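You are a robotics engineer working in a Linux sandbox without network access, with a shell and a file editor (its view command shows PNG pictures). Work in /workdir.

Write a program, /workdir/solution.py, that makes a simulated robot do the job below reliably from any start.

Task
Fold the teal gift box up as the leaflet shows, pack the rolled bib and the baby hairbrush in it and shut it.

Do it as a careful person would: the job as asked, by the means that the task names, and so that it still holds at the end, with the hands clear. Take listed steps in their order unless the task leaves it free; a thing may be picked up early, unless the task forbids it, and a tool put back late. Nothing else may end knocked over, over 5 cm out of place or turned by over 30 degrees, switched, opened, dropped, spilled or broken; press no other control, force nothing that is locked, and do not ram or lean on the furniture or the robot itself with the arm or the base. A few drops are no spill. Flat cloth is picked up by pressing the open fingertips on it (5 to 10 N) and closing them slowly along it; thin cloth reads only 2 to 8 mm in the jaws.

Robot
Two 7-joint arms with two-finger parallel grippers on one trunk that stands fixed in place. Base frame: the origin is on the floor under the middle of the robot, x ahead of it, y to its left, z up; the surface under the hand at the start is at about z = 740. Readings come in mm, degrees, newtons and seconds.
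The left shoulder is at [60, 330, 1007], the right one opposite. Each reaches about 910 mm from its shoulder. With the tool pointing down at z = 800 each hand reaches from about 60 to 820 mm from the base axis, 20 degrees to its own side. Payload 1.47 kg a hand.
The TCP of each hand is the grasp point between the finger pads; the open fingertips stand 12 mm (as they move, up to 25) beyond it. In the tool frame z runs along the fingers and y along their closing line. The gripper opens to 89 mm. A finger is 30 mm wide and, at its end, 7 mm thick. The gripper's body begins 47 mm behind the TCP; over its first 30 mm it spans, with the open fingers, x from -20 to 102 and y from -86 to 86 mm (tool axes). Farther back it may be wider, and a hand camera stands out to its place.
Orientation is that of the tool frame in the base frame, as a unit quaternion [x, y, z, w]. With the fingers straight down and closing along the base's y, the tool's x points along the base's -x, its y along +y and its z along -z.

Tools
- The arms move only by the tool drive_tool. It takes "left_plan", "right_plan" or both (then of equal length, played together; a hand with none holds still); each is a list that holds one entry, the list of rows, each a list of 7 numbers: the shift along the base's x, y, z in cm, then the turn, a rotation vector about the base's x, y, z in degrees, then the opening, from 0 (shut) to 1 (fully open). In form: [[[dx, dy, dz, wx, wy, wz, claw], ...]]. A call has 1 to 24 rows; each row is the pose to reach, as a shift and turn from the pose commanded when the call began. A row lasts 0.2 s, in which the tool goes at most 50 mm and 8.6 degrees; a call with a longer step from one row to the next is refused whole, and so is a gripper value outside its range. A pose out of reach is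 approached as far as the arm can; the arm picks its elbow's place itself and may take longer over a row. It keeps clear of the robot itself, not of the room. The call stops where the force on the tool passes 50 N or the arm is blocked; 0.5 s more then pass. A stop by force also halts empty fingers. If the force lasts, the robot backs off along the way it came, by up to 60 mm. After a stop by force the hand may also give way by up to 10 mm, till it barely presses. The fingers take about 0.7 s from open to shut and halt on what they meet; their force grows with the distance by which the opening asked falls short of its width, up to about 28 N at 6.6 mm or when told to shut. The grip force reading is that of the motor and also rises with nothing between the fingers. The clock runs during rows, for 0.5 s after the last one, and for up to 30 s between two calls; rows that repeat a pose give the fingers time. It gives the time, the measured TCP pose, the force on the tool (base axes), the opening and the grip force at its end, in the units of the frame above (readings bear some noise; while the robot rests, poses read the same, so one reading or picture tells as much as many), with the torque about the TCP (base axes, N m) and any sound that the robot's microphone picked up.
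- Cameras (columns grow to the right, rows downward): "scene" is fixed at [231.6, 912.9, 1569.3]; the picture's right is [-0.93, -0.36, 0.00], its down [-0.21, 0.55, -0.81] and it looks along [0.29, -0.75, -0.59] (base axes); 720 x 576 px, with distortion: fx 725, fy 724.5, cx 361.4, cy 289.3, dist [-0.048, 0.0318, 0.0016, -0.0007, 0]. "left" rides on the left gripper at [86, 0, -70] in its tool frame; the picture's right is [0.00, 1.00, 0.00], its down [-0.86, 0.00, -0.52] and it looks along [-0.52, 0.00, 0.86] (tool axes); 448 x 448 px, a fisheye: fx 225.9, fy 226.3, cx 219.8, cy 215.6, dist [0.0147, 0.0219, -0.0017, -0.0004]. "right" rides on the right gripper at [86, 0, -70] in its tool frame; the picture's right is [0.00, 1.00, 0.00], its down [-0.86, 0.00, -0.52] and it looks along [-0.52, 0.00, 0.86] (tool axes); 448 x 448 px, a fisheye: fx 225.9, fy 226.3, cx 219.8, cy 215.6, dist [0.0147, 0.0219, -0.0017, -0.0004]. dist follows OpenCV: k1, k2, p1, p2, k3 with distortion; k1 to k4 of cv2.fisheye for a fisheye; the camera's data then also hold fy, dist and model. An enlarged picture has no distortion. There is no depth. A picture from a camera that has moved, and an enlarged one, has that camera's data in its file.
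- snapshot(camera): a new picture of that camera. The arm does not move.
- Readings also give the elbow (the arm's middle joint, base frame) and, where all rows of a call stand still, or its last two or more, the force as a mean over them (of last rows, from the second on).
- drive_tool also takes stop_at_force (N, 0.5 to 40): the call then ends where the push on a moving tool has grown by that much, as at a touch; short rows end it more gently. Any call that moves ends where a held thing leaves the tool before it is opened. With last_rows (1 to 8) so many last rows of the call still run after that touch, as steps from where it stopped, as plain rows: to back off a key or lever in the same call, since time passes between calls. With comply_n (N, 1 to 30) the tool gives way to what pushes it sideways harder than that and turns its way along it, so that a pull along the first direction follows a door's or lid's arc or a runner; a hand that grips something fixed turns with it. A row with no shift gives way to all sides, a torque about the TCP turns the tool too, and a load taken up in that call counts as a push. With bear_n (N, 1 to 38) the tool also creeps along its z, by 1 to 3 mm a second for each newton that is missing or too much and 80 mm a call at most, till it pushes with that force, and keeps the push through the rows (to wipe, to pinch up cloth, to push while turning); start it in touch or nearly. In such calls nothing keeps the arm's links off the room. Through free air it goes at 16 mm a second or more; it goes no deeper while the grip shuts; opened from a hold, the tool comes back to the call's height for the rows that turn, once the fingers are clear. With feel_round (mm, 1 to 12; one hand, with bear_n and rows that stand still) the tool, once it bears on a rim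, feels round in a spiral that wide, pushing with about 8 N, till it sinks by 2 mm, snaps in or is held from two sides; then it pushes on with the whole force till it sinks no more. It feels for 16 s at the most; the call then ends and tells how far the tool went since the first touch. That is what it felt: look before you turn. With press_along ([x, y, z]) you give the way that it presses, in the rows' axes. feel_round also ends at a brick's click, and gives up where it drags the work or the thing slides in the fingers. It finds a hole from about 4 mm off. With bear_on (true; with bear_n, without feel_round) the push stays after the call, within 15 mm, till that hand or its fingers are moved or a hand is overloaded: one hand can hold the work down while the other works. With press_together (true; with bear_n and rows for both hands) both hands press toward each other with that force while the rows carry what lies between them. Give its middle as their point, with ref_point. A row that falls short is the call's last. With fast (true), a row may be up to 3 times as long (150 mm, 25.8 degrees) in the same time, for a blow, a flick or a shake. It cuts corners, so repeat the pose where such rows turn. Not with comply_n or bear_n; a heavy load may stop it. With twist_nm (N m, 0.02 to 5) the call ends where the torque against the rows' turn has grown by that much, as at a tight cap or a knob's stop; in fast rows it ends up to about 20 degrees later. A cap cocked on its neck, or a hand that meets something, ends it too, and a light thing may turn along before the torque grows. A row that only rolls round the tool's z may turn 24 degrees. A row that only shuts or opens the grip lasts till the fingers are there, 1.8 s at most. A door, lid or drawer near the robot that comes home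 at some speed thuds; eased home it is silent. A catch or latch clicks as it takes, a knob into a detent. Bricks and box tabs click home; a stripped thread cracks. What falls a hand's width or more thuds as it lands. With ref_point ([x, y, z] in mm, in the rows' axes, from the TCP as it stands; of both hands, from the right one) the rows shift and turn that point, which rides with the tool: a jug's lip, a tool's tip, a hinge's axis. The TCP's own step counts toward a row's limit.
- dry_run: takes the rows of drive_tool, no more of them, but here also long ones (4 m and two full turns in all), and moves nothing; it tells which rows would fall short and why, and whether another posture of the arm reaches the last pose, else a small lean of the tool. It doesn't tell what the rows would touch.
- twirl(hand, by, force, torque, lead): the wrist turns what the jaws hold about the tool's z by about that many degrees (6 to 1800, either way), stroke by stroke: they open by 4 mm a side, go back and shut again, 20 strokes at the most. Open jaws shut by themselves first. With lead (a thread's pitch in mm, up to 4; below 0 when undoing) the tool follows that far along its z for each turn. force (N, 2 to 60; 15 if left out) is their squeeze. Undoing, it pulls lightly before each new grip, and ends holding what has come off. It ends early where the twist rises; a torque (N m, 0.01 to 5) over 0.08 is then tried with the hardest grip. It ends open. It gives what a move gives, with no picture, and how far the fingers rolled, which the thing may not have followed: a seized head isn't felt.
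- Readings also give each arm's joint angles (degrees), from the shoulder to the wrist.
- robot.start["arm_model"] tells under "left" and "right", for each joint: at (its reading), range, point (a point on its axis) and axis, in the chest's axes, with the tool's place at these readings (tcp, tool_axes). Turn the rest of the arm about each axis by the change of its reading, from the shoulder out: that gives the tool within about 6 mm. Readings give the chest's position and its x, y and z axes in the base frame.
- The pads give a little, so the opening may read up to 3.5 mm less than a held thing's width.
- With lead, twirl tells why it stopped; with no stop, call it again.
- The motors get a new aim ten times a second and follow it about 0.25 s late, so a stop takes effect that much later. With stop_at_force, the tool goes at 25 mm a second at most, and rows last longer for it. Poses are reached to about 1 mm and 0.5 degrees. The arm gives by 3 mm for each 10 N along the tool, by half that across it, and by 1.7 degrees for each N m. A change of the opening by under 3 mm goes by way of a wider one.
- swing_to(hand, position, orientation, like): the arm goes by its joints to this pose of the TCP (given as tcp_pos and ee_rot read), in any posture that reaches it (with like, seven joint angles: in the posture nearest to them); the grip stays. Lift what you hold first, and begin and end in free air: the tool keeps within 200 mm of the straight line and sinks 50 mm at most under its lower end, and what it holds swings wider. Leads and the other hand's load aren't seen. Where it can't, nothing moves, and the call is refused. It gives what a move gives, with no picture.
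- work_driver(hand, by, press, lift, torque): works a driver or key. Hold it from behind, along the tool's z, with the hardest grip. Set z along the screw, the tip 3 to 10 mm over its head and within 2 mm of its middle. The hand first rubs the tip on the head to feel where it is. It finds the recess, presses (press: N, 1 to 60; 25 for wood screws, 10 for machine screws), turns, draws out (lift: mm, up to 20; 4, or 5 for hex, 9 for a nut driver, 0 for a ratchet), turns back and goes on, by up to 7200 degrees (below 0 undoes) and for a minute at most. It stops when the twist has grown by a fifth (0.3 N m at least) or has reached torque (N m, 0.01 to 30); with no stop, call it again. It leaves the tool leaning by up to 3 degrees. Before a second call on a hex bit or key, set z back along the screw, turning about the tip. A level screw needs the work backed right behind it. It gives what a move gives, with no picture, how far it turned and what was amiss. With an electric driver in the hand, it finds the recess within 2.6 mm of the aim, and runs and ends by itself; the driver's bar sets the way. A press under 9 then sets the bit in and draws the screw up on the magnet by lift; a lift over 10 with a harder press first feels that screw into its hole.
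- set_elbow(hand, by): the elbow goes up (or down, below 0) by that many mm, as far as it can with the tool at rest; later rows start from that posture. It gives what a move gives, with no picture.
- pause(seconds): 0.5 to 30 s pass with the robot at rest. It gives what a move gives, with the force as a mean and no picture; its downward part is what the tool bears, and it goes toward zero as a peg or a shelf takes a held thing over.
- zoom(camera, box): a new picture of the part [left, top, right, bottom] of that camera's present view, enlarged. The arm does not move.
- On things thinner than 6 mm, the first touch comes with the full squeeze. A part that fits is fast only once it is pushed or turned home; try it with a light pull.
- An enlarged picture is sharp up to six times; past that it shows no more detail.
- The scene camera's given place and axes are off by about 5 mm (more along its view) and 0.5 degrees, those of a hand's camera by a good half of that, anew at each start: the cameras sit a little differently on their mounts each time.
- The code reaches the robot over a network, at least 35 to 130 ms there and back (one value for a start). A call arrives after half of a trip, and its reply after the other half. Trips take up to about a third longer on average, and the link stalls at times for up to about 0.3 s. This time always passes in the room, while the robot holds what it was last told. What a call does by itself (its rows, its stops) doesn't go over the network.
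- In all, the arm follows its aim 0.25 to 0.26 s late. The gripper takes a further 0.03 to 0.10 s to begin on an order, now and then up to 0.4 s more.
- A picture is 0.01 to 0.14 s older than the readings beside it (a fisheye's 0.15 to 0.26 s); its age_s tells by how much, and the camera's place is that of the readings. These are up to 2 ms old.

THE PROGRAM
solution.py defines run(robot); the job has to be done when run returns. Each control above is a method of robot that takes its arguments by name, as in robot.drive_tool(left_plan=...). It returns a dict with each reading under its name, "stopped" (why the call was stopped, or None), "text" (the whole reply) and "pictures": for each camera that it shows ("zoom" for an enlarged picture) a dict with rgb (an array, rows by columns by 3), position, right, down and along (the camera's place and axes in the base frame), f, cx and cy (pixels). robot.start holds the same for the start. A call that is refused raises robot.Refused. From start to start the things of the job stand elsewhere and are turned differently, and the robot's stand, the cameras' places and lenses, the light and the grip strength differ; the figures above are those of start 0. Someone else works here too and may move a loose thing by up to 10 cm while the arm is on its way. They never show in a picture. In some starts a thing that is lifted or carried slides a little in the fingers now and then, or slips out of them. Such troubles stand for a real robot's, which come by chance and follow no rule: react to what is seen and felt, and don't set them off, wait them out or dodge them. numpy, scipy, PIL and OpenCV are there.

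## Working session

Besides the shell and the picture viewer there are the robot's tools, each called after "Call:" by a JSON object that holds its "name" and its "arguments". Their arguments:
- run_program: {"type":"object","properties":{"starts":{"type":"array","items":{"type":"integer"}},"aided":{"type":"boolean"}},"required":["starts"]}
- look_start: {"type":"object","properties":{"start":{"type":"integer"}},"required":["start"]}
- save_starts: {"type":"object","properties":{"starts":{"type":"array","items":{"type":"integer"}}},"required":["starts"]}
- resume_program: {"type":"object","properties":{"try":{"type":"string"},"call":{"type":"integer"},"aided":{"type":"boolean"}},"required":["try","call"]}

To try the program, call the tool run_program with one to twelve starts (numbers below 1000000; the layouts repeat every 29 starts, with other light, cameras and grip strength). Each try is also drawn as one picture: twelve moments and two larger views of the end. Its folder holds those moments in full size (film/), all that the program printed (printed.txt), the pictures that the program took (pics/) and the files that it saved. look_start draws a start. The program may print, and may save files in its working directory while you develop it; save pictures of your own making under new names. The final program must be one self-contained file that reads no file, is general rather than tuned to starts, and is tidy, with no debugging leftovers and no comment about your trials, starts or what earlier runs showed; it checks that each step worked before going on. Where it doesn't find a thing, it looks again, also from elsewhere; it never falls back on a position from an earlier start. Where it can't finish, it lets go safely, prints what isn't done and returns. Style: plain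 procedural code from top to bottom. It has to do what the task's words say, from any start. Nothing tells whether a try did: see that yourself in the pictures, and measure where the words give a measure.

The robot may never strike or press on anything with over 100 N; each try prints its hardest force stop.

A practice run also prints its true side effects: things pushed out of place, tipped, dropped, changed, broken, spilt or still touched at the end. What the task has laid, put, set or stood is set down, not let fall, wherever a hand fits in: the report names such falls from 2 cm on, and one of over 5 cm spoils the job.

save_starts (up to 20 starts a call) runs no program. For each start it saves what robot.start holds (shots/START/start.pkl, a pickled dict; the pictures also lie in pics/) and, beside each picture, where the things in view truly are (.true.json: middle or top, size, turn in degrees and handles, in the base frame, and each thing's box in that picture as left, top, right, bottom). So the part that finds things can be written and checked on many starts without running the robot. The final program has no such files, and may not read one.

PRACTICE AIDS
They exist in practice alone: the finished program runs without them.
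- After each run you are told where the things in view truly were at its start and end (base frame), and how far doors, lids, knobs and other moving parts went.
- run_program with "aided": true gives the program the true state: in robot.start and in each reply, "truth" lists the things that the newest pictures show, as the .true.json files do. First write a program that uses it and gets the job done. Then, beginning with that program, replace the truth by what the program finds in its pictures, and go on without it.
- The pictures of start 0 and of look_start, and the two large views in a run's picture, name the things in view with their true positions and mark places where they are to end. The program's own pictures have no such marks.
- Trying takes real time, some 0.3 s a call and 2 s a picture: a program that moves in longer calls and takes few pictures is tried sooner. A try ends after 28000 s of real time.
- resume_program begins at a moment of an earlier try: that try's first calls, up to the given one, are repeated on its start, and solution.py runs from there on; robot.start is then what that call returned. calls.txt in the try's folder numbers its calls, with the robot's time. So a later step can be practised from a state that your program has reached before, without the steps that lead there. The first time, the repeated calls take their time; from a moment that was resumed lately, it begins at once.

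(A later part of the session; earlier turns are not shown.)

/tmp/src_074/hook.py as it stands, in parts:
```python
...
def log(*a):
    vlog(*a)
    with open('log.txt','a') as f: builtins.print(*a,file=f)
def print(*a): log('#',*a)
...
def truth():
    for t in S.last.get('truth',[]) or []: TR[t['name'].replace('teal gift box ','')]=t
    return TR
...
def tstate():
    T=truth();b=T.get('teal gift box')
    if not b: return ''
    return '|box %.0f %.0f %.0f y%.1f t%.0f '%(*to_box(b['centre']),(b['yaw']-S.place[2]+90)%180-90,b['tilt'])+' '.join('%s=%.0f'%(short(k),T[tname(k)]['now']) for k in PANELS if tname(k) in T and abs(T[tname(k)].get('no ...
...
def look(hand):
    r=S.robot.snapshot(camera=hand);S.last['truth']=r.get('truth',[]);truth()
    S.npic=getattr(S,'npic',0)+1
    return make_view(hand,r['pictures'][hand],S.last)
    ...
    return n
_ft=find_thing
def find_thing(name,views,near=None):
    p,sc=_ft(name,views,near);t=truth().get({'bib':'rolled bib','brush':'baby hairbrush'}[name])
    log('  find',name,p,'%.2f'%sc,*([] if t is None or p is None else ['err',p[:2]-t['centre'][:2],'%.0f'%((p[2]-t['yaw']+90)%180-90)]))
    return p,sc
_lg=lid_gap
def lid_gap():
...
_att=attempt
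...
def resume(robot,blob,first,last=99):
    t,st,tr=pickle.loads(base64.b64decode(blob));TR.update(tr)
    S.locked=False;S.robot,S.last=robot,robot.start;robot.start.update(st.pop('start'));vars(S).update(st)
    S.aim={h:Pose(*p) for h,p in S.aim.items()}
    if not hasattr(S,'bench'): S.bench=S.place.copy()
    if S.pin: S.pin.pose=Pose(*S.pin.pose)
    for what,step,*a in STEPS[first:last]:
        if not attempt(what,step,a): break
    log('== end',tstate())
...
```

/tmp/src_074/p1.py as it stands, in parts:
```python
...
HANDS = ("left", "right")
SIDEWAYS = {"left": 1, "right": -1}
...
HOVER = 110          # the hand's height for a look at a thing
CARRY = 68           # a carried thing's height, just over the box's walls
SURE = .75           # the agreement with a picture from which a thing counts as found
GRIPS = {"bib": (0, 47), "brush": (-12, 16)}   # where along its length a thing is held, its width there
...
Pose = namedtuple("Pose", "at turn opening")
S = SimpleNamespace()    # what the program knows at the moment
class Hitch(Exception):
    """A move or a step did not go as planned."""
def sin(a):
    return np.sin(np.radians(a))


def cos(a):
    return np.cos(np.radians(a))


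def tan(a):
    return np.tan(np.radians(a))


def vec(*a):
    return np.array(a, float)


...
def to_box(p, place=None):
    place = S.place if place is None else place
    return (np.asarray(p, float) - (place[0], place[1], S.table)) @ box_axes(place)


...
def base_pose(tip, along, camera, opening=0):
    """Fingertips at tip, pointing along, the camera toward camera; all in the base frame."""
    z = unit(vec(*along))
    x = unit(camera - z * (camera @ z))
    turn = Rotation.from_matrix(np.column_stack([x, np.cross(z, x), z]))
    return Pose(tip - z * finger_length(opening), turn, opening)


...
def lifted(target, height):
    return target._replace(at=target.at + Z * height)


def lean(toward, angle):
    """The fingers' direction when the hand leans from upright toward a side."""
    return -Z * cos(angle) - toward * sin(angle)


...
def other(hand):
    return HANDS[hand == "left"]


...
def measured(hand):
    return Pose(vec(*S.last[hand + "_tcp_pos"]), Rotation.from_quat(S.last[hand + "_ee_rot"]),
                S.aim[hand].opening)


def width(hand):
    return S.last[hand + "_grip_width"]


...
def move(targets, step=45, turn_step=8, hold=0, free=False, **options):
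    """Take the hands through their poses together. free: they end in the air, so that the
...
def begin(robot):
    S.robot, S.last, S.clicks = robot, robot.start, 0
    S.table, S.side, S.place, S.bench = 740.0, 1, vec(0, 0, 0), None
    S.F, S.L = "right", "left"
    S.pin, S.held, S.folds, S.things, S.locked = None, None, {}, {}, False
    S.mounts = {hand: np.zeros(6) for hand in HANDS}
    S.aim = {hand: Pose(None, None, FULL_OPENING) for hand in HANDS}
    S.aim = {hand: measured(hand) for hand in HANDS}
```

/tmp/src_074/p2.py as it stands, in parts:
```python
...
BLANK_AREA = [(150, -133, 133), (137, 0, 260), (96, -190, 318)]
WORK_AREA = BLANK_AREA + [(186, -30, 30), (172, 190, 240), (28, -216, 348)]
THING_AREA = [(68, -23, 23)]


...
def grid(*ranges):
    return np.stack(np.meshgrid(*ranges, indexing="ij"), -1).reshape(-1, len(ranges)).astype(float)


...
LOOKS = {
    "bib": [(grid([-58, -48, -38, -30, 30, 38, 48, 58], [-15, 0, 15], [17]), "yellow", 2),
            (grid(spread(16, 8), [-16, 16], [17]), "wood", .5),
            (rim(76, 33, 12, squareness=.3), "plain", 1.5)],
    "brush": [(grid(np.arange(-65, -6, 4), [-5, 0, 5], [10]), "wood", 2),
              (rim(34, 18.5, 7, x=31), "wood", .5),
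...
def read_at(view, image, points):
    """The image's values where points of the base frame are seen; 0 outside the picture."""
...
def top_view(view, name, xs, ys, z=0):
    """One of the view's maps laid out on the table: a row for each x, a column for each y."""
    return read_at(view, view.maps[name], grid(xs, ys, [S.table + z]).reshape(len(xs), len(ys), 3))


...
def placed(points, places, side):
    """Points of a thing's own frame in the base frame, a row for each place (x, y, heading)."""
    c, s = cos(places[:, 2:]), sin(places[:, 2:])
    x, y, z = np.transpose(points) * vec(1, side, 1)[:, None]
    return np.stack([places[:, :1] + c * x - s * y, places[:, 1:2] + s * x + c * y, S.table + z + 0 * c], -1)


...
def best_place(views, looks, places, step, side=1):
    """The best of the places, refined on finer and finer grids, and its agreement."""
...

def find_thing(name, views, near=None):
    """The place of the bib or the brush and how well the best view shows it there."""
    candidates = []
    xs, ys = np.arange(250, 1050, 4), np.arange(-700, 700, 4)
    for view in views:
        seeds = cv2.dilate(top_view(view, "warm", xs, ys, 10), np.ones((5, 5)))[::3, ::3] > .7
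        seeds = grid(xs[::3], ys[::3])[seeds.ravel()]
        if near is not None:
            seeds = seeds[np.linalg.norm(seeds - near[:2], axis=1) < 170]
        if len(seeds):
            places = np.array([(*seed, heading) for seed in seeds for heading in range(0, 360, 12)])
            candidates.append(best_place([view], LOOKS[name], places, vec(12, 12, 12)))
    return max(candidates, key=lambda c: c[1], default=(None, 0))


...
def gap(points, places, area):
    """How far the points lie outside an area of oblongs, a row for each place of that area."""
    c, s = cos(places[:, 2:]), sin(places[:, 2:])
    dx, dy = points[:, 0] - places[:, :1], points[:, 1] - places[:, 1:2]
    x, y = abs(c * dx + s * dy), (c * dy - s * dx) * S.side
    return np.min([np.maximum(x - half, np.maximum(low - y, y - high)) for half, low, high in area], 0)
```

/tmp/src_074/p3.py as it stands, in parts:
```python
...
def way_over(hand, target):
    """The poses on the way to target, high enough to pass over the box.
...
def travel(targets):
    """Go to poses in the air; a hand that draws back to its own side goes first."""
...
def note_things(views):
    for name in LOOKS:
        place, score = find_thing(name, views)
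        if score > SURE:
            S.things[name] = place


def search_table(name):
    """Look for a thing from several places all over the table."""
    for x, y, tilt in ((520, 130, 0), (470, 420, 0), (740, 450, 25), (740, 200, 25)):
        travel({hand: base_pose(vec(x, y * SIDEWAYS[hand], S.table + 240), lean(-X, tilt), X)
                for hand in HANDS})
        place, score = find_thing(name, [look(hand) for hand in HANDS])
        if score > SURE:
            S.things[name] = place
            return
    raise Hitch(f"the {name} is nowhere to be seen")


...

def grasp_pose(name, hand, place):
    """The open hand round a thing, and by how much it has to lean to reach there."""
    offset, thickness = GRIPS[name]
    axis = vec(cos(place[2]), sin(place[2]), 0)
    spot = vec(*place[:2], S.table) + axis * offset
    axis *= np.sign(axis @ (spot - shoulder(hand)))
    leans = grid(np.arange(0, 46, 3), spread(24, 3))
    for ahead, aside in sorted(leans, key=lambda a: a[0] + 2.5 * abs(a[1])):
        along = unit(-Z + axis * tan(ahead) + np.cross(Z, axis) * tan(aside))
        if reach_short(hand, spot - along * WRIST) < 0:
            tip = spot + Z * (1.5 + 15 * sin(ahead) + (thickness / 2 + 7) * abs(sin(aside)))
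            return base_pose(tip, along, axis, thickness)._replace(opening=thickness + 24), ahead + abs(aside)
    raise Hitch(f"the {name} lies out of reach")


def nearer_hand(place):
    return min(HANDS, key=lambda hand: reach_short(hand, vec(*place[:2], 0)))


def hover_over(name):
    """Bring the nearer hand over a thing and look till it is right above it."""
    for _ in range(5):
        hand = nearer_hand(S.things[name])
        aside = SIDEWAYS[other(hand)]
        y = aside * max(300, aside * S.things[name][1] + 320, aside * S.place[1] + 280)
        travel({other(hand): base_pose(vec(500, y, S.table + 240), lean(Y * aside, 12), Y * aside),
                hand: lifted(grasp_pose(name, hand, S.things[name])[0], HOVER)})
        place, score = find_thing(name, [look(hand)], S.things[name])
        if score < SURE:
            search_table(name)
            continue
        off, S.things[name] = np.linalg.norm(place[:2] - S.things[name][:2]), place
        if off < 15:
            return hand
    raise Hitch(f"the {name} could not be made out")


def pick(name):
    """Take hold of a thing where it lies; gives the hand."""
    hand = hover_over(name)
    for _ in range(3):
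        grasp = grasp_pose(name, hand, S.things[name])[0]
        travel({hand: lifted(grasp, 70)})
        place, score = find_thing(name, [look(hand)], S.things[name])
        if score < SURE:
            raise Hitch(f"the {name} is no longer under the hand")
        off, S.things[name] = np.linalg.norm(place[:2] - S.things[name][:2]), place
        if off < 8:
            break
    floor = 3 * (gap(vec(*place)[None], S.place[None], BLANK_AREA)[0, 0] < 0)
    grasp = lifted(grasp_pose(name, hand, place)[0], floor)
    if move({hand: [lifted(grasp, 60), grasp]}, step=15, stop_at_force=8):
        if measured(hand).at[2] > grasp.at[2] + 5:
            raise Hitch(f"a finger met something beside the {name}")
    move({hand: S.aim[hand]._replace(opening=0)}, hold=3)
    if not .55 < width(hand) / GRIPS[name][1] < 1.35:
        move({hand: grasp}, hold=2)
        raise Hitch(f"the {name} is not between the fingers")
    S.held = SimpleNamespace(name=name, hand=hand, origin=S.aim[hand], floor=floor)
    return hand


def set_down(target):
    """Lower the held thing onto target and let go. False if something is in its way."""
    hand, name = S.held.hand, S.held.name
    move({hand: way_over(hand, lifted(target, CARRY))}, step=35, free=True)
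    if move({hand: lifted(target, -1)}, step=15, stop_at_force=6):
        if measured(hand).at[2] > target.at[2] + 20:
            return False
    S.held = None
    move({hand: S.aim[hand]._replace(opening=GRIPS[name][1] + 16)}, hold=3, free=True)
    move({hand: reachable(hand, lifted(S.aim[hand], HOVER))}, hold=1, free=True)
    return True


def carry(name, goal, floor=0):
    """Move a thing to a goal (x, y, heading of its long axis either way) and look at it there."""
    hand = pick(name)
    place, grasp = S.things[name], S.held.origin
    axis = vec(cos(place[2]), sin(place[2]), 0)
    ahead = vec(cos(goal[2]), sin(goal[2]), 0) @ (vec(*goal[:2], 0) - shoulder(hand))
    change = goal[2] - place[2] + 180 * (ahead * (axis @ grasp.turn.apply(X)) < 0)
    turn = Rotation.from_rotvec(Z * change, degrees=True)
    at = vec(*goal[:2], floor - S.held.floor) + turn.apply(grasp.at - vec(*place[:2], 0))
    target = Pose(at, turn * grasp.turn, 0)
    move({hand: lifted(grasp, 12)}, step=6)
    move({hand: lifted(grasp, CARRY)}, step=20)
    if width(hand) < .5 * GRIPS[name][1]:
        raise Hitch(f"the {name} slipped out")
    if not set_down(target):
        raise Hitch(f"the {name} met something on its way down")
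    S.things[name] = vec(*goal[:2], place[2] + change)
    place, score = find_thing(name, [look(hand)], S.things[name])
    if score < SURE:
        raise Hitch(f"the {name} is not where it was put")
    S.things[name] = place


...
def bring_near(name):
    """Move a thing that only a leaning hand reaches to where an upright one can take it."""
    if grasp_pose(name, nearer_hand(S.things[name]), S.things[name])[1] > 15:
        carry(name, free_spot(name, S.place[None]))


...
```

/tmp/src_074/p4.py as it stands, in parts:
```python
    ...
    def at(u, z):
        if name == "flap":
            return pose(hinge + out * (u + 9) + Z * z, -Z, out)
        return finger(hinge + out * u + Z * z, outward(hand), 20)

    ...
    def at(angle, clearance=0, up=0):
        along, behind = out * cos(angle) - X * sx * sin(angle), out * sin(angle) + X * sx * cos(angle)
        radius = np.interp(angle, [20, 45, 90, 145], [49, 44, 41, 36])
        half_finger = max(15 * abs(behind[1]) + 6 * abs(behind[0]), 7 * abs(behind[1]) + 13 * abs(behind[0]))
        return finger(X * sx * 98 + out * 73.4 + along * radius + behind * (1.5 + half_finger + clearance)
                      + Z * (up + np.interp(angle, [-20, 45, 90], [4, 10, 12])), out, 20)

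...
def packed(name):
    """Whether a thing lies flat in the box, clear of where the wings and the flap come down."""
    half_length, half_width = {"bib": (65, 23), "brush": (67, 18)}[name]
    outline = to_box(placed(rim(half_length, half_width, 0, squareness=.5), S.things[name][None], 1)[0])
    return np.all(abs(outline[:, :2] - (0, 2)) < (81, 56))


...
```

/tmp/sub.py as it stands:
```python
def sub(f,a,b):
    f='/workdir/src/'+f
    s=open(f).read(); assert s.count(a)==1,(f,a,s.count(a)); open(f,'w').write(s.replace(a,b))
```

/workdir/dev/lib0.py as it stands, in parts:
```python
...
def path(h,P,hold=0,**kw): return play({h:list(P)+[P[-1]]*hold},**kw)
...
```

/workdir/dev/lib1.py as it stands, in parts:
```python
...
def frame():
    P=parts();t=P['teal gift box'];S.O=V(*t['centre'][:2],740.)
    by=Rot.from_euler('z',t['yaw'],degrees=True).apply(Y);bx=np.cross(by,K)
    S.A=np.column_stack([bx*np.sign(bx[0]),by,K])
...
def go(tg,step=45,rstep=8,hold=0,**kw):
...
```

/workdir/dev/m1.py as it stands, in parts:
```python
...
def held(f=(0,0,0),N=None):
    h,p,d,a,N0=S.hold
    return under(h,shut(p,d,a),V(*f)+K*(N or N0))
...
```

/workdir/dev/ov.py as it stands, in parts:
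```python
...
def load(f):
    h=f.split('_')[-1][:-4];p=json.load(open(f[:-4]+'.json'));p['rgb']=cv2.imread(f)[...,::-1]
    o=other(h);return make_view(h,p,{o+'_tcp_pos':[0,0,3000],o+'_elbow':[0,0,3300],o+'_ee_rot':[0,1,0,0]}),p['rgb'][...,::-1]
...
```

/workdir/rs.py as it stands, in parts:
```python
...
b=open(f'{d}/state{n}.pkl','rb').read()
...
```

View /workdir/start0/pics/000_scene.png

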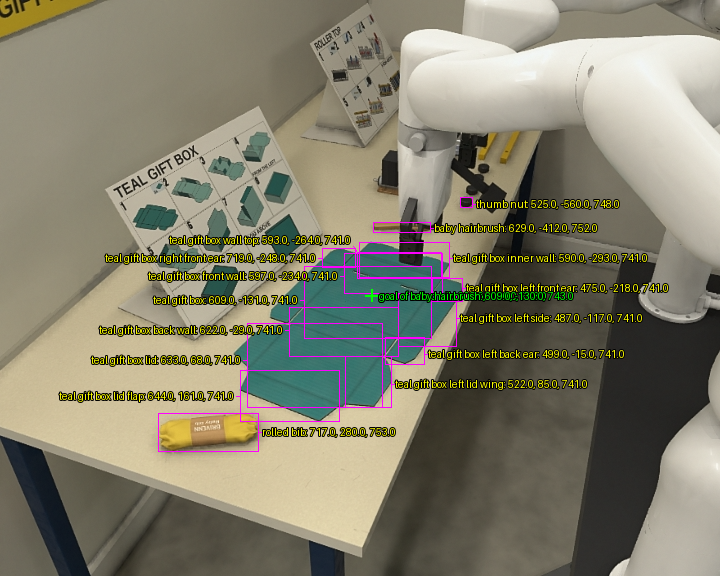

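```bash
cd /workdir; cat > dev/drop.py <<'EOF'

NAMES={'bib':'rolled bib','brush':'baby hairbrush'}
def tpose(name):
    t=truth().get(NAMES[name])
    return '?' if not t else 'centre %s yaw %.0f tilt %.0f'%(to_box(t['centre']),(t['yaw']-S.place[2]+90)%180-90,t['tilt'])
_sd=set_down
DROP=[]
def set_down(target):
    if not DROP: return _sd(target)
    dx=DROP.pop();hand=S.held.hand;a=S.aim[hand];b=lifted(target,CARRY)
    centre=to_box(vec(*S.things[S.held.name][:2],0))[0]
    t=np.clip(1-dx/abs(centre),0,1)
    p=Pose(a.at+(b.at-a.at)*t,Rotation.from_rotvec((b.turn*a.turn.inv()).as_rotvec()*t)*a.turn,0)
    move({hand:p},step=35,hold=1)
    move({hand:p._replace(opening=GRIPS[S.held.name][1]+30)},hold=3)
    log('DROPPED at',dx,tpose(S.held.name))
    move({hand:lifted(p,60)._replace(opening=GRIPS[S.held.name][1]+30)})
    move({hand:lifted(p,60)},hold=3)
    raise Hitch('dropped')
def drops(name,y,list_,home):
    for dx in list_:
        if not _att('home',carry,(name,home)): return
        DROP.append(dx)
        ok=_att('pack '+name,pack,(name,y))
        log('RESULT',dx,ok,tpose(name),tstate()[:30])
        if not ok: return
EOF
python3 rs.py 070_start27 16 16; cat dev/drop.py >> src/e.py; cat >> src/e.py <<'EOF'
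_r2=run
def run(robot):
    _r2(robot);drops('brush',-26,[40,125,65,100,85],vec(560,-330,30))
EOF
./b.sh
```

```text
04:40:36
070_start27
596.8
309 596.8 s drive_tool
310 596.9 s snapshot
311 597.0 s snapshot
04:40:36
```

Call:
{"name": "resume_program", "arguments": {"try": "070_start27", "call": 311, "aided": true}}

```text
start 27: the program ran to its end; ended at 786 s after 111 calls; force stops 0; side effects: baby hairbrush was let fall 3 cm into its place; picture: runs/076_start27/film.png
truly, at the start (base frame, mm): teal gift box middle [597.0, 54.0, 741.0], turned -27.0 degrees; rolled bib middle [492.0, 385.0, 753.0], turned 168.0 degrees; teal gift box inside top [598.0, 55.0, 743.0], turned -27.0 degrees; baby hairbrush middle [696.0, -206.0, 752.0], turned 130.0 degrees; teal gift box left lid wing middle [590.0, 287.0, 741.0], turned to 0.0 degrees (shut 90.0, open 0.0); teal gift box left back ear middle [534.0, 201.0, 741.0], turned to 0.0 degrees (shut 90.0, open 0.0); teal gift box right front ear middle [660.0, -94.0, 741.0], turned to -0.0 degrees (shut 90.0, open 0.0); teal gift box lid middle [689.0, 233.0, 741.0], turned to 0.0 degrees (shut 90.0, open 0.0); teal gift box back wall middle [644.0, 146.0, 741.0], turned to -0.0 degrees (shut 90.0, open 0.0); teal gift box inner wall middle [523.0, -91.0, 741.0], turned to -0.0 degrees (shut 90.0, open 0.0); teal gift box lid flap middle [731.0, 316.0, 741.0], turned to 0.0 degrees (shut 90.0, open 0.0); teal gift box wall top middle [536.0, -65.0, 741.0], turned to -0.0 degrees (shut 90.0, open 0.0); teal gift box front wall middle [550.0, -38.0, 741.0], turned to -0.0 degrees (shut 90.0, open 0.0); teal gift box left side middle [487.0, 110.0, 741.0], turned to 0.0 degrees (shut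 90.0, open 0.0); teal gift box right side middle [706.0, -3.0, 741.0], turned to 0.0 degrees (shut 90.0, open 0.0); teal gift box right lid wing middle [790.0, 184.0, 741.0], turned to 0.0 degrees (shut 90.0, open 0.0)
truly, at the end (base frame, mm): teal gift box middle [559.0, 51.0, 741.0], turned 81.0 degrees; rolled bib middle [528.0, 49.0, 756.0], turned 80.0 degrees; teal gift box inside top [557.0, 51.0, 743.0], turned 81.0 degrees; baby hairbrush middle [587.0, 14.0, 781.0], turned -104.0 degrees; teal gift box wall top middle [631.0, 40.0, 795.0], turned to 86.1 degrees (shut 90.0, open 0.0); teal gift box right side middle [574.0, 147.0, 768.0], turned to 89.0 degrees (shut 90.0, open 0.0); teal gift box inner wall middle [628.0, 40.0, 769.0], turned to 93.1 degrees (shut 90.0, open 0.0); teal gift box front wall middle [635.0, 39.0, 768.0], turned to 89.5 degrees (shut 90.0, open 0.0); teal gift box right back ear middle [499.0, 129.0, 769.0], turned to 93.7 degrees (shut 90.0, open 0.0); teal gift box right lid wing middle [405.0, 167.0, 832.0], turned to 95.2 degrees (shut 90.0, open 0.0); teal gift box back wall middle [462.0, 67.0, 757.0], turned to 35.3 degrees (shut 90.0, open 0.0); teal gift box left back ear middle [478.0, -5.0, 769.0], turned to 95.0 degrees (shut 90.0, open 0.0); teal gift box left side middle [544.0, -45.0, 768.0], turned to 89.0 degrees (shut 90.0, open 0.0); teal gift box lid middle [382.0, 79.0, 813.0], turned to -0.1 degrees (shut 90.0, open 0.0); teal gift box lid flap middle [326.0, 88.0, 877.0], turned to 58.4 degrees (shut 90.0, open 0.0); teal gift box left lid wing middle [377.0, -13.0, 832.0], turned to 89.7 degrees (shut 90.0, open 0.0)
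truly, parts that move: teal gift box left lid wing turns from 90 (shut) to 0 (open) degrees: 0 at the start, 0 to 89.7 on the way, 89.7 at the end; teal gift box left back ear turns from 90 (shut) to 0 (open) degrees: 0 at the start, 0 to 95 on the way, 95 at the end; teal gift box right front ear turns from 90 (shut) to 0 (open) degrees: -0 at the start, -0 to -0 on the way, -0 at the end; teal gift box lid turns from 90 (shut) to 0 (open) degrees: 0 at the start, -0.1 to 0 on the way, -0.1 at the end; teal gift box back wall turns from 90 (shut) to 0 (open) degrees: -0 at the start, -0 to 35.3 on the way, 35.3 at the end; teal gift box inner wall turns from 90 (shut) to 0 (open) degrees: -0 at the start, -0 to 93.1 on the way, 93.1 at the end; teal gift box lid flap turns from 90 (shut) to 0 (open) degrees: 0 at the start, 0 to 58.4 on the way, 58.4 at the end; teal gift box wall top turns from 90 (shut) to 0 (open) degrees: -0 at the start, -0 to 86.1 on the way, 86.1 at the end
```

```bash
cd /workdir; cut -c1-170 runs/076_start27/log.txt | grep -v 'see(' ; ls runs/076_start27/pics | tail -5
```

```text
== end |box -0 1 1 y0.1 t0 fw=90 wt=86 iw=93 bw=35 f=58 ns=89 nfe=90 nbe=95 nw=90 fs=89 ffe=90 fbe=94 fw=95
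  find brush [ 694.9 -206.2  309. ] 0.96 err [-1.1 -0.2] -1
  find brush [ 694.8 -204.2  309.5] 0.95 err [-1.2  1.8] -1
  find brush [ 563.3 -330.8   31. ] 0.94 err [-2.7 -2.8] 1
  find brush [ 563.5 -330.9   31.1] 0.94 err [-2.5 -2.9] 1
  find brush [ 563.2 -330.9   31. ] 0.94 err [-2.8 -2.9] 1
  find brush [ 562.7 -331.4   31.2] 0.89 err [-3.3 -3.4] 1
DROPPED at 40 centre [-32.5 -33.2  41. ] yaw -5 tilt 23
# Could not pack brush: dropped
  find bib [521.9  50.9  80.6] 0.98 err [-6.1  1.9] 1
  find brush [584.3  17.4  73.1] 0.80 err [-2.7  3.4] -3
  find brush [589.7  24.   77.3] 0.80 err [ 2.7 10. ] 1
  find brush [589.   25.9  74.7] 0.80 err [ 2.  11.9] -1
  find brush [590.8  26.7  74.8] 0.66 err [ 3.8 12.7] -1
# Could not pack brush: the brush is no longer under the hand
  find brush [589.6  25.5  75.8] 0.80 err [ 2.6 11.5] -0
  find brush [588.9  25.1  75.4] 0.80 err [ 1.9 11.1] -1
  find brush [588.3  28.   76.3] 0.64 err [ 1.3 14. ] 0
# Could not pack brush: the brush is no longer under the hand
  find brush [589.4  25.9  75.5] 0.80 err [ 2.4 11.9] -0
  find brush [589.   24.9  75.4] 0.80 err [ 2.  10.9] -1
  find brush [588.6  28.   77. ] 0.65 err [ 1.6 14. ] 1
# Could not pack brush: the brush is no longer under the hand
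  find brush [589.2  25.3  75.2] 0.80 err [ 2.2 11.3] -1
  find brush [588.9  24.9  75.6] 0.80 err [ 1.9 10.9] -0
  find brush [590.6  27.4  75.3] 0.64 err [ 3.6 13.4] -1
# Could not pack brush: the brush is no longer under the hand
  find brush [589.2  25.3  75.1] 0.79 err [ 2.2 11.3] -1
  find brush [589.4  25.2  75.7] 0.81 err [ 2.4 11.2] -0
  find brush [588.1  28.5  77. ] 0.65 err [ 1.1 14.5] 1
# Could not pack brush: the brush is no longer under the hand
RESULT 40 False centre [-32.5 -33.   41. ] yaw -5 tilt 23 |box -0 1 1 y0.1 t0 fw=90 wt=8
469_left.png
473_left.json
473_left.png
475_left.json
475_left.png
```

```bash
cd /workdir; python3 -c "
from PIL import Image
import glob
f=sorted(glob.glob('runs/076_start27/pics/*left.png'))[-2:]
im=Image.new('RGB',(1344,672))
for i,p in enumerate(f): im.paste(Image.open(p).resize((672,672)),(i*672,0))
im.save('tmp/a.png');print(f)"
```

```text
['runs/076_start27/pics/473_left.png', 'runs/076_start27/pics/475_left.png']
```

View /workdir/tmp/a.png

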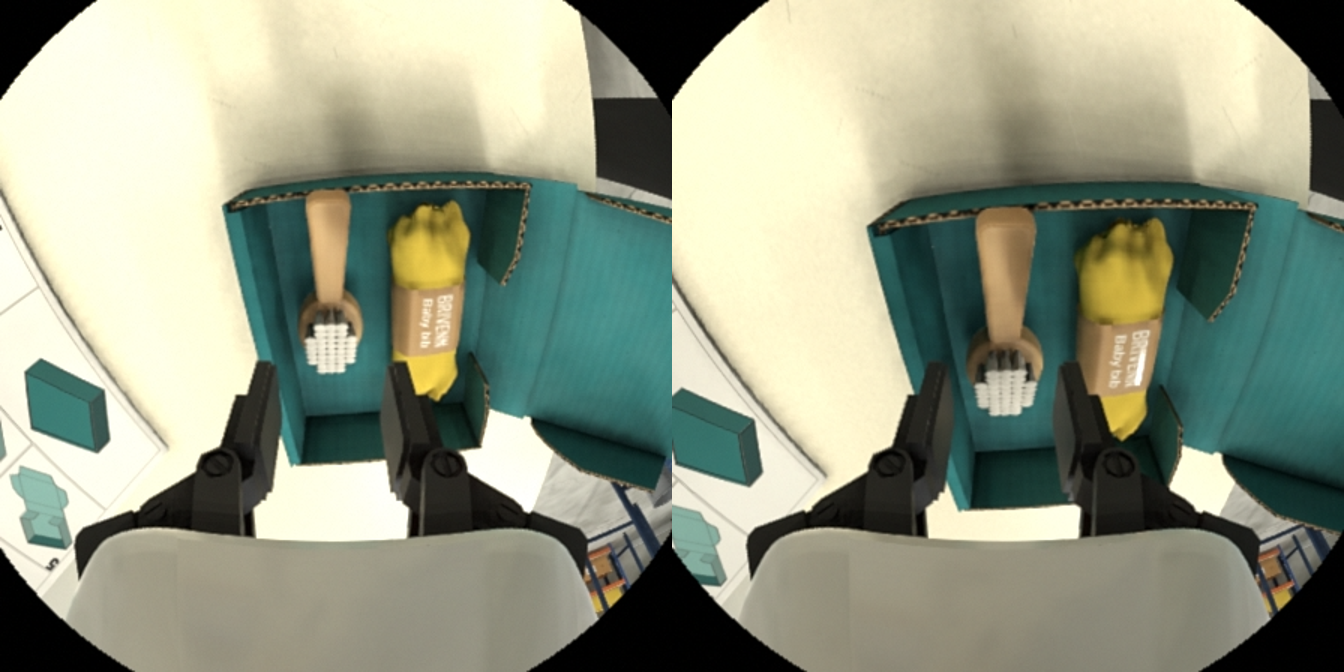

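```bash
cd /workdir; cat /tmp/sub.py; cat > /tmp/e1.py <<'EOF'
import sys; sys.path.insert(0,'/tmp')
from sub import sub
sub('p1.py','''SURE = .75  ''','''SLOPES = (24, -24, 33, -33, 45, -45)   # of a thing that leans on a wall of the box
SURE = .75  ''')
sub('p1.py','''    S.pin, S.held, S.folds, S.things, S.locked = None, None, {}, {}, False
''','''    S.pin, S.held, S.locked = None, None, False
    S.folds, S.things, S.slopes = {}, {}, {}
''')
sub('p2.py','''THING_AREA = [(68, -23, 23)]
''','''BOX_AREA = [(96.5, -76.5, 76.5)]
THING_AREA = [(68, -23, 23)]
''')
sub('p2.py','''def find_thing(name, views, near=None):
    """The place of the bib or the brush and how well the best view shows it there."""
    candidates = []
    xs, ys = np.arange(250, 1050, 4), np.arange(-700, 700, 4)
    for view in views:
        seeds = cv2.dilate(top_view(view, "warm", xs, ys, 10), np.ones((5, 5)))[::3, ::3] > .7
        seeds = grid(xs[::3], ys[::3])[seeds.ravel()]
        if near is not None:
            seeds = seeds[np.linalg.norm(seeds - near[:2], axis=1) < 170]
        if len(seeds):
            places = np.array([(*seed, heading) for seed in seeds for heading in range(0, 360, 12)])
            candidates.append(best_place([view], LOOKS[name], places, vec(12, 12, 12)))
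    return max(candidates, key=lambda c: c[1], default=(None, 0))
''','''def sloped(points, slope):
    """Points of a thing whose one end lies on the table and whose axis rises by slope."""
    return Rotation.from_rotvec(-Y * slope, degrees=True).apply(points) + Z * 65 * abs(sin(slope))


def find_thing(name, view, slope, near):
    """How well the view shows the bib or the brush at this slope, and at which place."""
    xs, ys = np.arange(250, 1050, 4), np.arange(-700, 700, 4)
    warm = top_view(view, "warm", xs, ys, sloped(Z * 10, slope)[2])
    seeds = grid(xs[::3], ys[::3])[cv2.dilate(warm, np.ones((5, 5)))[::3, ::3].ravel() > .7]
    if near is not None:
        seeds = seeds[np.linalg.norm(seeds - near[:2], axis=1) < 170]
    places = np.array([(*seed, heading) for seed in seeds for heading in range(0, 360, 12)]).reshape(-1, 3)
    if slope:
        rest = placed([X * (53 - sloped(Z * 0, slope)[2]) / tan(slope)], places, 1)[:, 0]
        places = places[abs(gap(rest, S.place[None], BOX_AREA)[0]) < 14]
    if not len(places):
        return 0, None
    looks = [(sloped(points, slope), colour, weight) for points, colour, weight in LOOKS[name]]
    return best_place([view], looks, places, vec(12, 12, 12))[::-1]


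def see_thing(name, views, near=None):
    """Note where a thing lies or leans; False if the pictures don't show it."""
    found = [(*find_thing(name, view, 0, near), 0) for view in views]
    if S.locked and max(score for score, _, _ in found) < .88:
        found += [(*find_thing(name, view, slope, near), slope) for view in views for slope in SLOPES]
    score, place, slope = max(found, key=lambda f: f[0] - .03 * bool(f[2]))
    if score > SURE:
        S.things[name], S.slopes[name] = place, slope
    return score > SURE
''')
sub('p3.py','''    for name in LOOKS:
        place, score = find_thing(name, views)
        if score > SURE:
            S.things[name] = place
''','''    for name in LOOKS:
        see_thing(name, views)
''')
sub('p3.py','''        place, score = find_thing(name, [look(hand) for hand in HANDS])
        if score > SURE:
            S.things[name] = place
            return
''','''        if see_thing(name, [look(hand) for hand in HANDS]):
            return
''')
sub('p3.py','''def grasp_pose(name, hand, place):
    """The open hand round a thing, and by how much it has to lean to reach there."""
    offset, thickness = GRIPS[name]
    axis = vec(cos(place[2]), sin(place[2]), 0)
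    spot = vec(*place[:2], S.table) + axis * offset
''','''def grip_point(name):
    """The underside of a thing where it is held, in its own frame."""
    return sloped(X * GRIPS[name][0], S.slopes[name])


def grasp_pose(name, hand):
    """The open hand round a thing, and by how much it has to lean to reach there."""
    place, thickness = S.things[name], GRIPS[name][1]
    axis = vec(cos(place[2]), sin(place[2]), 0)
    spot = placed([grip_point(name)], place[None], 1)[0, 0]
''')
sub('p3.py','''        hand = nearer_hand(S.things[name])
        aside = SIDEWAYS[other(hand)]
        y = aside * max(300, aside * S.things[name][1] + 320, aside * S.place[1] + 280)
        travel({other(hand): base_pose(vec(500, y, S.table + 240), lean(Y * aside, 12), Y * aside),
                hand: lifted(grasp_pose(name, hand, S.things[name])[0], HOVER)})
        place, score = find_thing(name, [look(hand)], S.things[name])
        if score < SURE:
            search_table(name)
            continue
        off, S.things[name] = np.linalg.norm(place[:2] - S.things[name][:2]), place
        if off < 15:
            return hand
''','''        place = S.things[name]
        hand = nearer_hand(place)
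        aside = SIDEWAYS[other(hand)]
        y = aside * max(300, aside * place[1] + 320, aside * S.place[1] + 280)
        travel({other(hand): base_pose(vec(500, y, S.table + 240), lean(Y * aside, 12), Y * aside),
                hand: lifted(grasp_pose(name, hand)[0], HOVER)})
        if not see_thing(name, [look(hand)], place):
            search_table(name)
        elif np.linalg.norm((S.things[name] - place)[:2]) < 15:
            return hand
''')
sub('p3.py','''        grasp = grasp_pose(name, hand, S.things[name])[0]
        travel({hand: lifted(grasp, 70)})
        place, score = find_thing(name, [look(hand)], S.things[name])
        if score < SURE:
            raise Hitch(f"the {name} is no longer under the hand")
        off, S.things[name] = np.linalg.norm(place[:2] - S.things[name][:2]), place
        if off < 8:
            break
    floor = 3 * (gap(vec(*place)[None], S.place[None], BLANK_AREA)[0, 0] < 0)
    grasp = lifted(grasp_pose(name, hand, place)[0], floor)
    if move({hand: [lifted(grasp, 60), grasp]}, step=15, stop_at_force=8):
        if measured(hand).at[2] > grasp.at[2] + 5:
            raise Hitch(f"a finger met something beside the {name}")
    move({hand: S.aim[hand]._replace(opening=0)}, hold=3)
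    if not .55 < width(hand) / GRIPS[name][1] < 1.35:
        move({hand: grasp}, hold=2)
        raise Hitch(f"the {name} is not between the fingers")
    S.held = SimpleNamespace(name=name, hand=hand, origin=S.aim[hand], floor=floor)
    return hand
''','''        place = S.things[name]
        travel({hand: lifted(grasp_pose(name, hand)[0], 70)})
        if not see_thing(name, [look(hand)], place):
            raise Hitch(f"the {name} is no longer under the hand")
        if np.linalg.norm((S.things[name] - place)[:2]) < 8:
            break
    floor = 3 * (gap(S.things[name][None], S.place[None], BOX_AREA if S.locked else BLANK_AREA)[0, 0] < 0)
    grasp = lifted(grasp_pose(name, hand)[0], floor)
    if move({hand: [lifted(grasp, 60), grasp]}, step=15, stop_at_force=8):
        if measured(hand).at[2] > grasp.at[2] + 5 + abs(S.slopes[name]) / 2:
            raise Hitch(f"a finger met something beside the {name}")
        move({hand: lifted(measured(hand), 2)})
    around = S.aim[hand]
    move({hand: around._replace(opening=0)}, hold=3)
    if not .55 < width(hand) / GRIPS[name][1] < 1.35:
        move({hand: around}, hold=2)
        raise Hitch(f"the {name} is not between the fingers")
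    height = floor + grip_point(name)[2] + (around.at - grasp.at)[2]
    S.held = SimpleNamespace(name=name, hand=hand, origin=S.aim[hand], height=height)
    return hand
''')
sub('p3.py','''    """Lower the held thing onto target and let go. False if something is in its way."""
    hand, name = S.held.hand, S.held.name
    move({hand: way_over(hand, lifted(target, CARRY))}, step=35, free=True)
    if move({hand: lifted(target, -1)}, step=15, stop_at_force=6):
''','''    """Lower the held thing onto target and let go. False if something is in its way.
    A thing that is held aslant turns level in the fingers as it is pressed down."""
    hand, name = S.held.hand, S.held.name
    move({hand: way_over(hand, lifted(target, CARRY + S.held.height))}, step=35, free=True)
    if move({hand: lifted(target, -1)}, step=15, stop_at_force=16 if S.slopes[name] else 6):
''')
sub('p3.py','floor - S.held.floor)','floor - S.held.height)')
sub('p3.py','''    place, score = find_thing(name, [look(hand)], S.things[name])
    if score < SURE:
        raise Hitch(f"the {name} is not where it was put")
    S.things[name] = place
''','''    if not see_thing(name, [look(hand)], S.things[name]):
        raise Hitch(f"the {name} is not where it was put")
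''')
sub('p3.py','grasp_pose(name, nearer_hand(S.things[name]), S.things[name])[1]','grasp_pose(name, nearer_hand(S.things[name]))[1]')
sub('p4.py','''    return np.all(abs(outline''','''    return not S.slopes[name] and np.all(abs(outline''')
sub('hook.py','''_ft=find_thing
def find_thing(name,views,near=None):
    p,sc=_ft(name,views,near);t=truth().get({'bib':'rolled bib','brush':'baby hairbrush'}[name])
    log('  find',name,p,'%.2f'%sc,*([] if t is None or p is None else ['err',p[:2]-t['centre'][:2],'%.0f'%((p[2]-t['yaw']+90)%180-90)]))
    return p,sc
''','''_ft=find_thing;SC=[]
def find_thing(name,view,slope,near):
    r=_ft(name,view,slope,near);SC.append('%d:%.2f'%(slope,r[0]));return r
_st=see_thing
def see_thing(name,views,near=None):
    SC.clear();ok=_st(name,views,near);t=truth().get({'bib':'rolled bib','brush':'baby hairbrush'}[name]);p=S.things.get(name)
    log('  find',name,ok,p,S.slopes.get(name),*SC[:7],*([] if t is None or p is None else ['err',p[:2]-t['centre'][:2],'%.0f'%((p[2]-t['yaw']+90)%180-90),'tilt %.0f'%t['tilt']]))
    return ok
''')
sub('hook.py',"""    if not hasattr(S,'bench')""","""    if not hasattr(S,'slopes'): S.slopes={n:0 for n in S.things}
    if not hasattr(S,'bench')""")
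EOF
python3 /tmp/e1.py; ./b.sh; grep -n find_thing src/p*.py
```

```text
def sub(f,a,b):
    f='/workdir/src/'+f
    s=open(f).read(); assert s.count(a)==1,(f,a,s.count(a)); open(f,'w').write(s.replace(a,b))
04:46:00
src/p2.py:253:def find_thing(name, view, slope, near):
src/p2.py:272:    found = [(*find_thing(name, view, 0, near), 0) for view in views]
src/p2.py:274:        found += [(*find_thing(name, view, slope, near), slope) for view in views for slope in SLOPES]
```

Call:
{"name": "resume_program", "arguments": {"try": "070_start27", "call": 311, "aided": true}}

```text
start 27: the program ran to its end; ended at 792 s after 111 calls; force stops 0; side effects: baby hairbrush was let fall 3 cm into its place; picture: runs/077_start27/film.png
truly, at the start (base frame, mm): teal gift box middle [597.0, 54.0, 741.0], turned -27.0 degrees; rolled bib middle [492.0, 385.0, 753.0], turned 168.0 degrees; teal gift box inside top [598.0, 55.0, 743.0], turned -27.0 degrees; baby hairbrush middle [696.0, -206.0, 752.0], turned 130.0 degrees; teal gift box left lid wing middle [590.0, 287.0, 741.0], turned to 0.0 degrees (shut 90.0, open 0.0); teal gift box left back ear middle [534.0, 201.0, 741.0], turned to 0.0 degrees (shut 90.0, open 0.0); teal gift box right front ear middle [660.0, -94.0, 741.0], turned to -0.0 degrees (shut 90.0, open 0.0); teal gift box lid middle [689.0, 233.0, 741.0], turned to 0.0 degrees (shut 90.0, open 0.0); teal gift box back wall middle [644.0, 146.0, 741.0], turned to -0.0 degrees (shut 90.0, open 0.0); teal gift box inner wall middle [523.0, -91.0, 741.0], turned to -0.0 degrees (shut 90.0, open 0.0); teal gift box lid flap middle [731.0, 316.0, 741.0], turned to 0.0 degrees (shut 90.0, open 0.0); teal gift box wall top middle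 [536.0, -65.0, 741.0], turned to -0.0 degrees (shut 90.0, open 0.0); teal gift box front wall middle [550.0, -38.0, 741.0], turned to -0.0 degrees (shut 90.0, open 0.0); teal gift box left side middle [487.0, 110.0, 741.0], turned to 0.0 degrees (shut 90.0, open 0.0); teal gift box right side middle [706.0, -3.0, 741.0], turned to 0.0 degrees (shut 90.0, open 0.0); teal gift box right lid wing middle [790.0, 184.0, 741.0], turned to 0.0 degrees (shut 90.0, open 0.0)
truly, at the end (base frame, mm): teal gift box middle [559.0, 51.0, 741.0], turned 81.0 degrees; rolled bib middle [528.0, 49.0, 756.0], turned 80.0 degrees; teal gift box inside top [557.0, 51.0, 743.0], turned 81.0 degrees; baby hairbrush middle [588.0, 14.0, 781.0], turned -109.0 degrees; teal gift box wall top middle [631.0, 40.0, 795.0], turned to 86.1 degrees (shut 90.0, open 0.0); teal gift box right side middle [574.0, 147.0, 768.0], turned to 89.0 degrees (shut 90.0, open 0.0); teal gift box inner wall middle [628.0, 40.0, 769.0], turned to 93.1 degrees (shut 90.0, open 0.0); teal gift box front wall middle [635.0, 39.0, 768.0], turned to 89.5 degrees (shut 90.0, open 0.0); teal gift box right back ear middle [499.0, 129.0, 769.0], turned to 93.7 degrees (shut 90.0, open 0.0); teal gift box right lid wing middle [405.0, 167.0, 832.0], turned to 95.2 degrees (shut 90.0, open 0.0); teal gift box left front ear middle [621.0, -27.0, 769.0], turned to 89.6 degrees (shut 90.0, open 0.0); teal gift box back wall middle [462.0, 67.0, 757.0], turned to 35.3 degrees (shut 90.0, open 0.0); teal gift box left back ear middle [478.0, -5.0, 769.0], turned to 95.0 degrees (shut 90.0, open 0.0); teal gift box left side middle [544.0, -45.0, 768.0], turned to 89.0 degrees (shut 90.0, open 0.0); teal gift box lid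 middle [382.0, 79.0, 813.0], turned to -0.1 degrees (shut 90.0, open 0.0); teal gift box lid flap middle [326.0, 88.0, 877.0], turned to 58.4 degrees (shut 90.0, open 0.0)
truly, parts that move: teal gift box left lid wing turns from 90 (shut) to 0 (open) degrees: 0 at the start, 0 to 89.7 on the way, 89.7 at the end; teal gift box left back ear turns from 90 (shut) to 0 (open) degrees: 0 at the start, 0 to 95 on the way, 95 at the end; teal gift box right front ear turns from 90 (shut) to 0 (open) degrees: -0 at the start, -0 to -0 on the way, -0 at the end; teal gift box lid turns from 90 (shut) to 0 (open) degrees: 0 at the start, -0.1 to 0 on the way, -0.1 at the end; teal gift box back wall turns from 90 (shut) to 0 (open) degrees: -0 at the start, -0 to 35.3 on the way, 35.3 at the end; teal gift box inner wall turns from 90 (shut) to 0 (open) degrees: -0 at the start, -0 to 93.1 on the way, 93.1 at the end; teal gift box lid flap turns from 90 (shut) to 0 (open) degrees: 0 at the start, 0 to 58.4 on the way, 58.4 at the end; teal gift box wall top turns from 90 (shut) to 0 (open) degrees: -0 at the start, -0 to 86.1 on the way, 86.1 at the end
```

```bash
cd /workdir; cut -c1-190 runs/077_start27/log.txt | grep -v 'see(' | sed -n 7,24p
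```

```text
  find brush True [ 563.7 -331.4   30.8] 0 0:0.89 err [-3.3 -3.4] 1 tilt 0
DROPPED at 40 centre [-32.4 -34.2  41. ] yaw -10 tilt 23
# Could not pack brush: dropped
  find bib True [524.   49.3  80.6] 0 0:0.99 err [-4.   0.3] 1 tilt 0
  find brush True [587.   16.2  69.8] 0 0:0.82 24:0.73 -24:0.83 33:0.53 -33:0.56 45:0.57 -45:0.63 err [-1.   2.2] -1 tilt 23
  find brush True [591.3  25.3  72.5] 0 0:0.81 24:0.48 -24:0.81 33:0.48 -33:0.58 45:0.49 -45:0.60 err [ 3.3 11.3] 2 tilt 23
  find brush True [590.9  25.3  71.1] 0 0:0.81 24:0.52 -24:0.80 33:0.49 -33:0.49 45:0.52 -45:0.62 err [ 2.9 11.3] 0 tilt 23
  find brush False [590.9  25.3  71.1] 0 0:0.66 24:0.39 -24:0.72 33:0.46 -33:0.42 45:0.46 -45:0.45 err [ 2.9 11.3] 0 tilt 23
# Could not pack brush: the brush is no longer under the hand
  find brush True [590.6  25.1  72. ] 0 0:0.82 24:0.52 -24:0.81 33:0.50 -33:0.49 45:0.51 -45:0.63 err [ 2.6 11.1] 1 tilt 23
  find brush True [590.6  25.1  71.3] 0 0:0.80 24:0.52 -24:0.80 33:0.49 -33:0.50 45:0.51 -45:0.60 err [ 2.6 11.1] 0 tilt 23
  find brush False [590.6  25.1  71.3] 0 0:0.65 24:0.38 -24:0.71 33:0.46 -33:0.43 45:0.45 -45:0.45 err [ 2.6 11.1] 0 tilt 23
# Could not pack brush: the brush is no longer under the hand
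  find brush True [589.4  24.6  72.9] 0 0:0.81 24:0.49 -24:0.80 33:0.49 -33:0.52 45:0.52 -45:0.63 err [ 1.4 10.6] 2 tilt 23
  find brush True [589.8  25.3  71.8] 0 0:0.82 24:0.53 -24:0.80 33:0.49 -33:0.53 45:0.52 -45:0.63 err [ 1.8 11.3] 1 tilt 23
  find brush False [589.8  25.3  71.8] 0 0:0.66 24:0.40 -24:0.72 33:0.48 -33:0.43 45:0.46 -45:0.45 err [ 1.8 11.3] 1 tilt 23
# Could not pack brush: the brush is no longer under the hand
  find brush True [589.8  25.   72.6] 0 0:0.81 24:0.50 -24:0.79 33:0.50 -33:0.49 45:0.52 -45:0.63 err [ 1.8 11. ] 2 tilt 23
```

```bash
cd /workdir; head -c 2500 dev/things.py; ls runs/077_start27/pics | head -30 | tr '\n' ' '; f=$(ls runs/077_start27/pics/*left.json | tail -1); cat $f | head -c 900
```

```text
# test set for find_thing: (picture file, name, true place) wherever the thing is still at its start place and well in view
import sys;sys.path.insert(0,'/workdir/dev')
from ov import *
import re
NAMES={'bib':'rolled bib','brush':'baby hairbrush'}
def start_truth(s):
    T={}
    for f in glob.glob(f'/workdir/shots/{s%29}/pics/*.true.json'):
        for t in json.load(open(f))['things']: T[t['name']]=t
    return {n:vec(*T[k]['centre'][:2],T[k]['yaw']) for n,k in NAMES.items() if k in T}
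def reset():
    S.table,S.side,S.place=740.,1,vec(0,0,0);S.mounts={h:np.zeros(6) for h in HANDS}
def build():
    reset();D=[]
    dirs=[(f'/workdir/shots/{s}',s) for s in range(29)]+[(d,int(d.split('start')[1])) for d in sorted(glob.glob('/workdir/runs/*')) if int(os.path.basename(d)[:3])>=48]
    for d,s in dirs:
        T=start_truth(s);seen=set()
        for f in sorted(glob.glob(d+'/pics/*_[lr]*.png')):
            p=json.load(open(f[:-4]+'.json'));key=tuple(np.round(np.r_[np.array(p['position'])/25,np.array(p['along'])*8]))
            if key in seen or (d.startswith('/workdir/runs') and '/000_' in f): continue
            seen.add(key);v=None
            for n,t in T.items():
                ray=unit(vec(*t[:2],750)-p['position'])
                if ray@p['along']<cos(55) or np.linalg.norm(vec(*t[:2],750)-p['position'])>520: continue
                v=v or load(f)[0]
                a=agreement([v],[(grid(spread(60,10),spread(15,15),[10]),'clear',1)],t[None])[0]
                b=agreement([v],[(grid(spread(55,5),[0],[10]),'warm',1)],t[None])[0]
                dark=agreement([v],[(grid(spread(65,5),spread(15,15),[10]),'plain',1)],t[None])[0]
                if a>.99 and b>(.3 if n=='brush' else .7): D.append((f,n,t))
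    pickle.dump(D,open('/workdir/tmp/things.pkl','wb'));print(len(D))
if __name__=='__main__': build()
361_right.json 361_right.png 363_right.json 363_right.png 365_right.json 365_right.png 374_right.json 374_right.png 376_left.json 376_left.png 377_right.json 377_right.png 379_right.json 379_right.png 382_right.json 382_right.png 384_right.json 384_right.png 395_right.json 395_right.png 399_left.json 399_left.png 400_right.json 400_right.png 405_left.json 405_left.png 408_left.json 408_left.png 410_left.json 410_left.png {"position": [560.6, -68.4, 907.0], "right": [-0.9528, 0.3035, -0.0053], "down": [0.2575, 0.8175, 0.5152], "along": [0.1607, 0.4895, -0.8571], "f": 225.9, "cx": 219.8, "cy": 215.6, "fy": 226.3, "dist": [0.0147, 0.0219, -0.0017, -0.0004], "model": "fisheye", "age_s": 0.217}
```

```bash
cd /workdir; cat dev/ov.py | head -30; cat > tmp/s1.py <<'EOF'
import sys;sys.path.insert(0,'/workdir/dev')
from ov import *
st=pickle.load(open('/workdir/runs/070_start27/state16.pkl','rb'))[1]
S.table,S.side,S.place,S.mounts=740.,st['side'],st['place'],st['mounts']
tiles=[]
for f in ['405_left','410_left']:
    v=load(f'/workdir/runs/077_start27/pics/{f}.png')[0]
    rgb=cv2.imread(f'/workdir/runs/077_start27/pics/{f}.png')
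    for slope in (0,-24):
        sc,p=find_thing('brush',v,slope,vec(588,14,0))
        im=cv2.resize(rgb,None,fx=3,fy=3,interpolation=cv2.INTER_CUBIC)
        uu,vv=np.meshgrid(np.arange(448,dtype=np.float32),np.arange(448,dtype=np.float32))
        parts=[]
        for (pts,c,w),col in zip(LOOKS['brush'],[(0,0,255),(0,128,255),(0,255,255),(255,0,255),(255,255,0),(255,255,255)]):
            q=placed(sloped(pts,slope),p[None],1)
            parts.append('%s %.2f'%(c,read_at(v,v.maps[c],q).mean()))
            for a,b in zip(read_at(v,uu,q)[0],read_at(v,vv,q)[0]): cv2.circle(im,(int(a*3+1),int(b*3+1)),2,col,-1)
        print(f,slope,p,round(sc,2),parts)
        tiles.append(im[330:930,500:830])
cv2.imwrite('/workdir/tmp/a.png',np.hstack(tiles))
EOF
python3 tmp/s1.py
```

```text
# overlay: ov.py run state pic folds-dict
import sys,os,json,glob,pickle
exec(''.join(open(f'/workdir/src/p{i}.py').read() for i in (1,2,3,4)))
def load(f):
    h=f.split('_')[-1][:-4];p=json.load(open(f[:-4]+'.json'));p['rgb']=cv2.imread(f)[...,::-1]
    o=other(h);return make_view(h,p,{o+'_tcp_pos':[0,0,3000],o+'_elbow':[0,0,3300],o+'_ee_rot':[0,1,0,0]}),p['rgb'][...,::-1]
def state(d,n): vars(S).update(pickle.load(open(f'{d}/state{n}.pkl','rb'))[1])
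def pix(v,P):
    e,A=camera(v);p=(P-e)@A.T;r=np.hypot(p[:,0],p[:,1]);return p[:,:2]*(bent(np.arctan2(r,p[:,2]),v.dist)/r)[:,None]*v.focal+v.centre
def draw(v,im,k=2):
    im=cv2.resize(im,None,fx=k,fy=k,interpolation=cv2.INTER_CUBIC)
    for c,_ in folded(S.folds).values():
        P=np.vstack([np.linspace(a,b,8) for a,b in zip(c,np.roll(c,-1,0))])
        cv2.polylines(im,[((pix(v,to_base(P))+.5)*k*8).astype(np.int32)],True,(0,0,255),1,cv2.LINE_AA,3)
    return im
if __name__=='__main__':
    d=glob.glob('/workdir/runs/%s*'%sys.argv[1])[0];state(d,sys.argv[2]);out=[]
    if len(sys.argv)>4: S.folds.update(eval(sys.argv[4]))
    for n in sys.argv[3].split(','):
        v,im=load(glob.glob(f'{d}/pics/{n}_*.png')[0]);out.append(draw(v,im)[:700])
    cv2.imwrite('/workdir/tmp/a.png',np.hstack(out))
405_left 0 [591.32        25.28        72.53333333] 0.81 ['wood 1.00', 'wood 0.04', 'head 0.93', 'tufts 0.71', 'plain 0.87', 'bare 0.83']
405_left -24 [586.     8.6   73.32] 0.81 ['wood 1.00', 'wood 0.20', 'head 0.76', 'tufts 1.00', 'plain 0.88', 'bare 0.65']
410_left 0 [590.32  26.24  73.68] 0.66 ['wood 1.00', 'wood -0.03', 'head 0.73', 'tufts 0.61', 'plain 0.62', 'bare 0.54']
410_left -24 [587.8    7.94  71.04] 0.72 ['wood 1.00', 'wood 0.09', 'head 0.38', 'tufts 0.84', 'plain 0.92', 'bare 0.54']
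```

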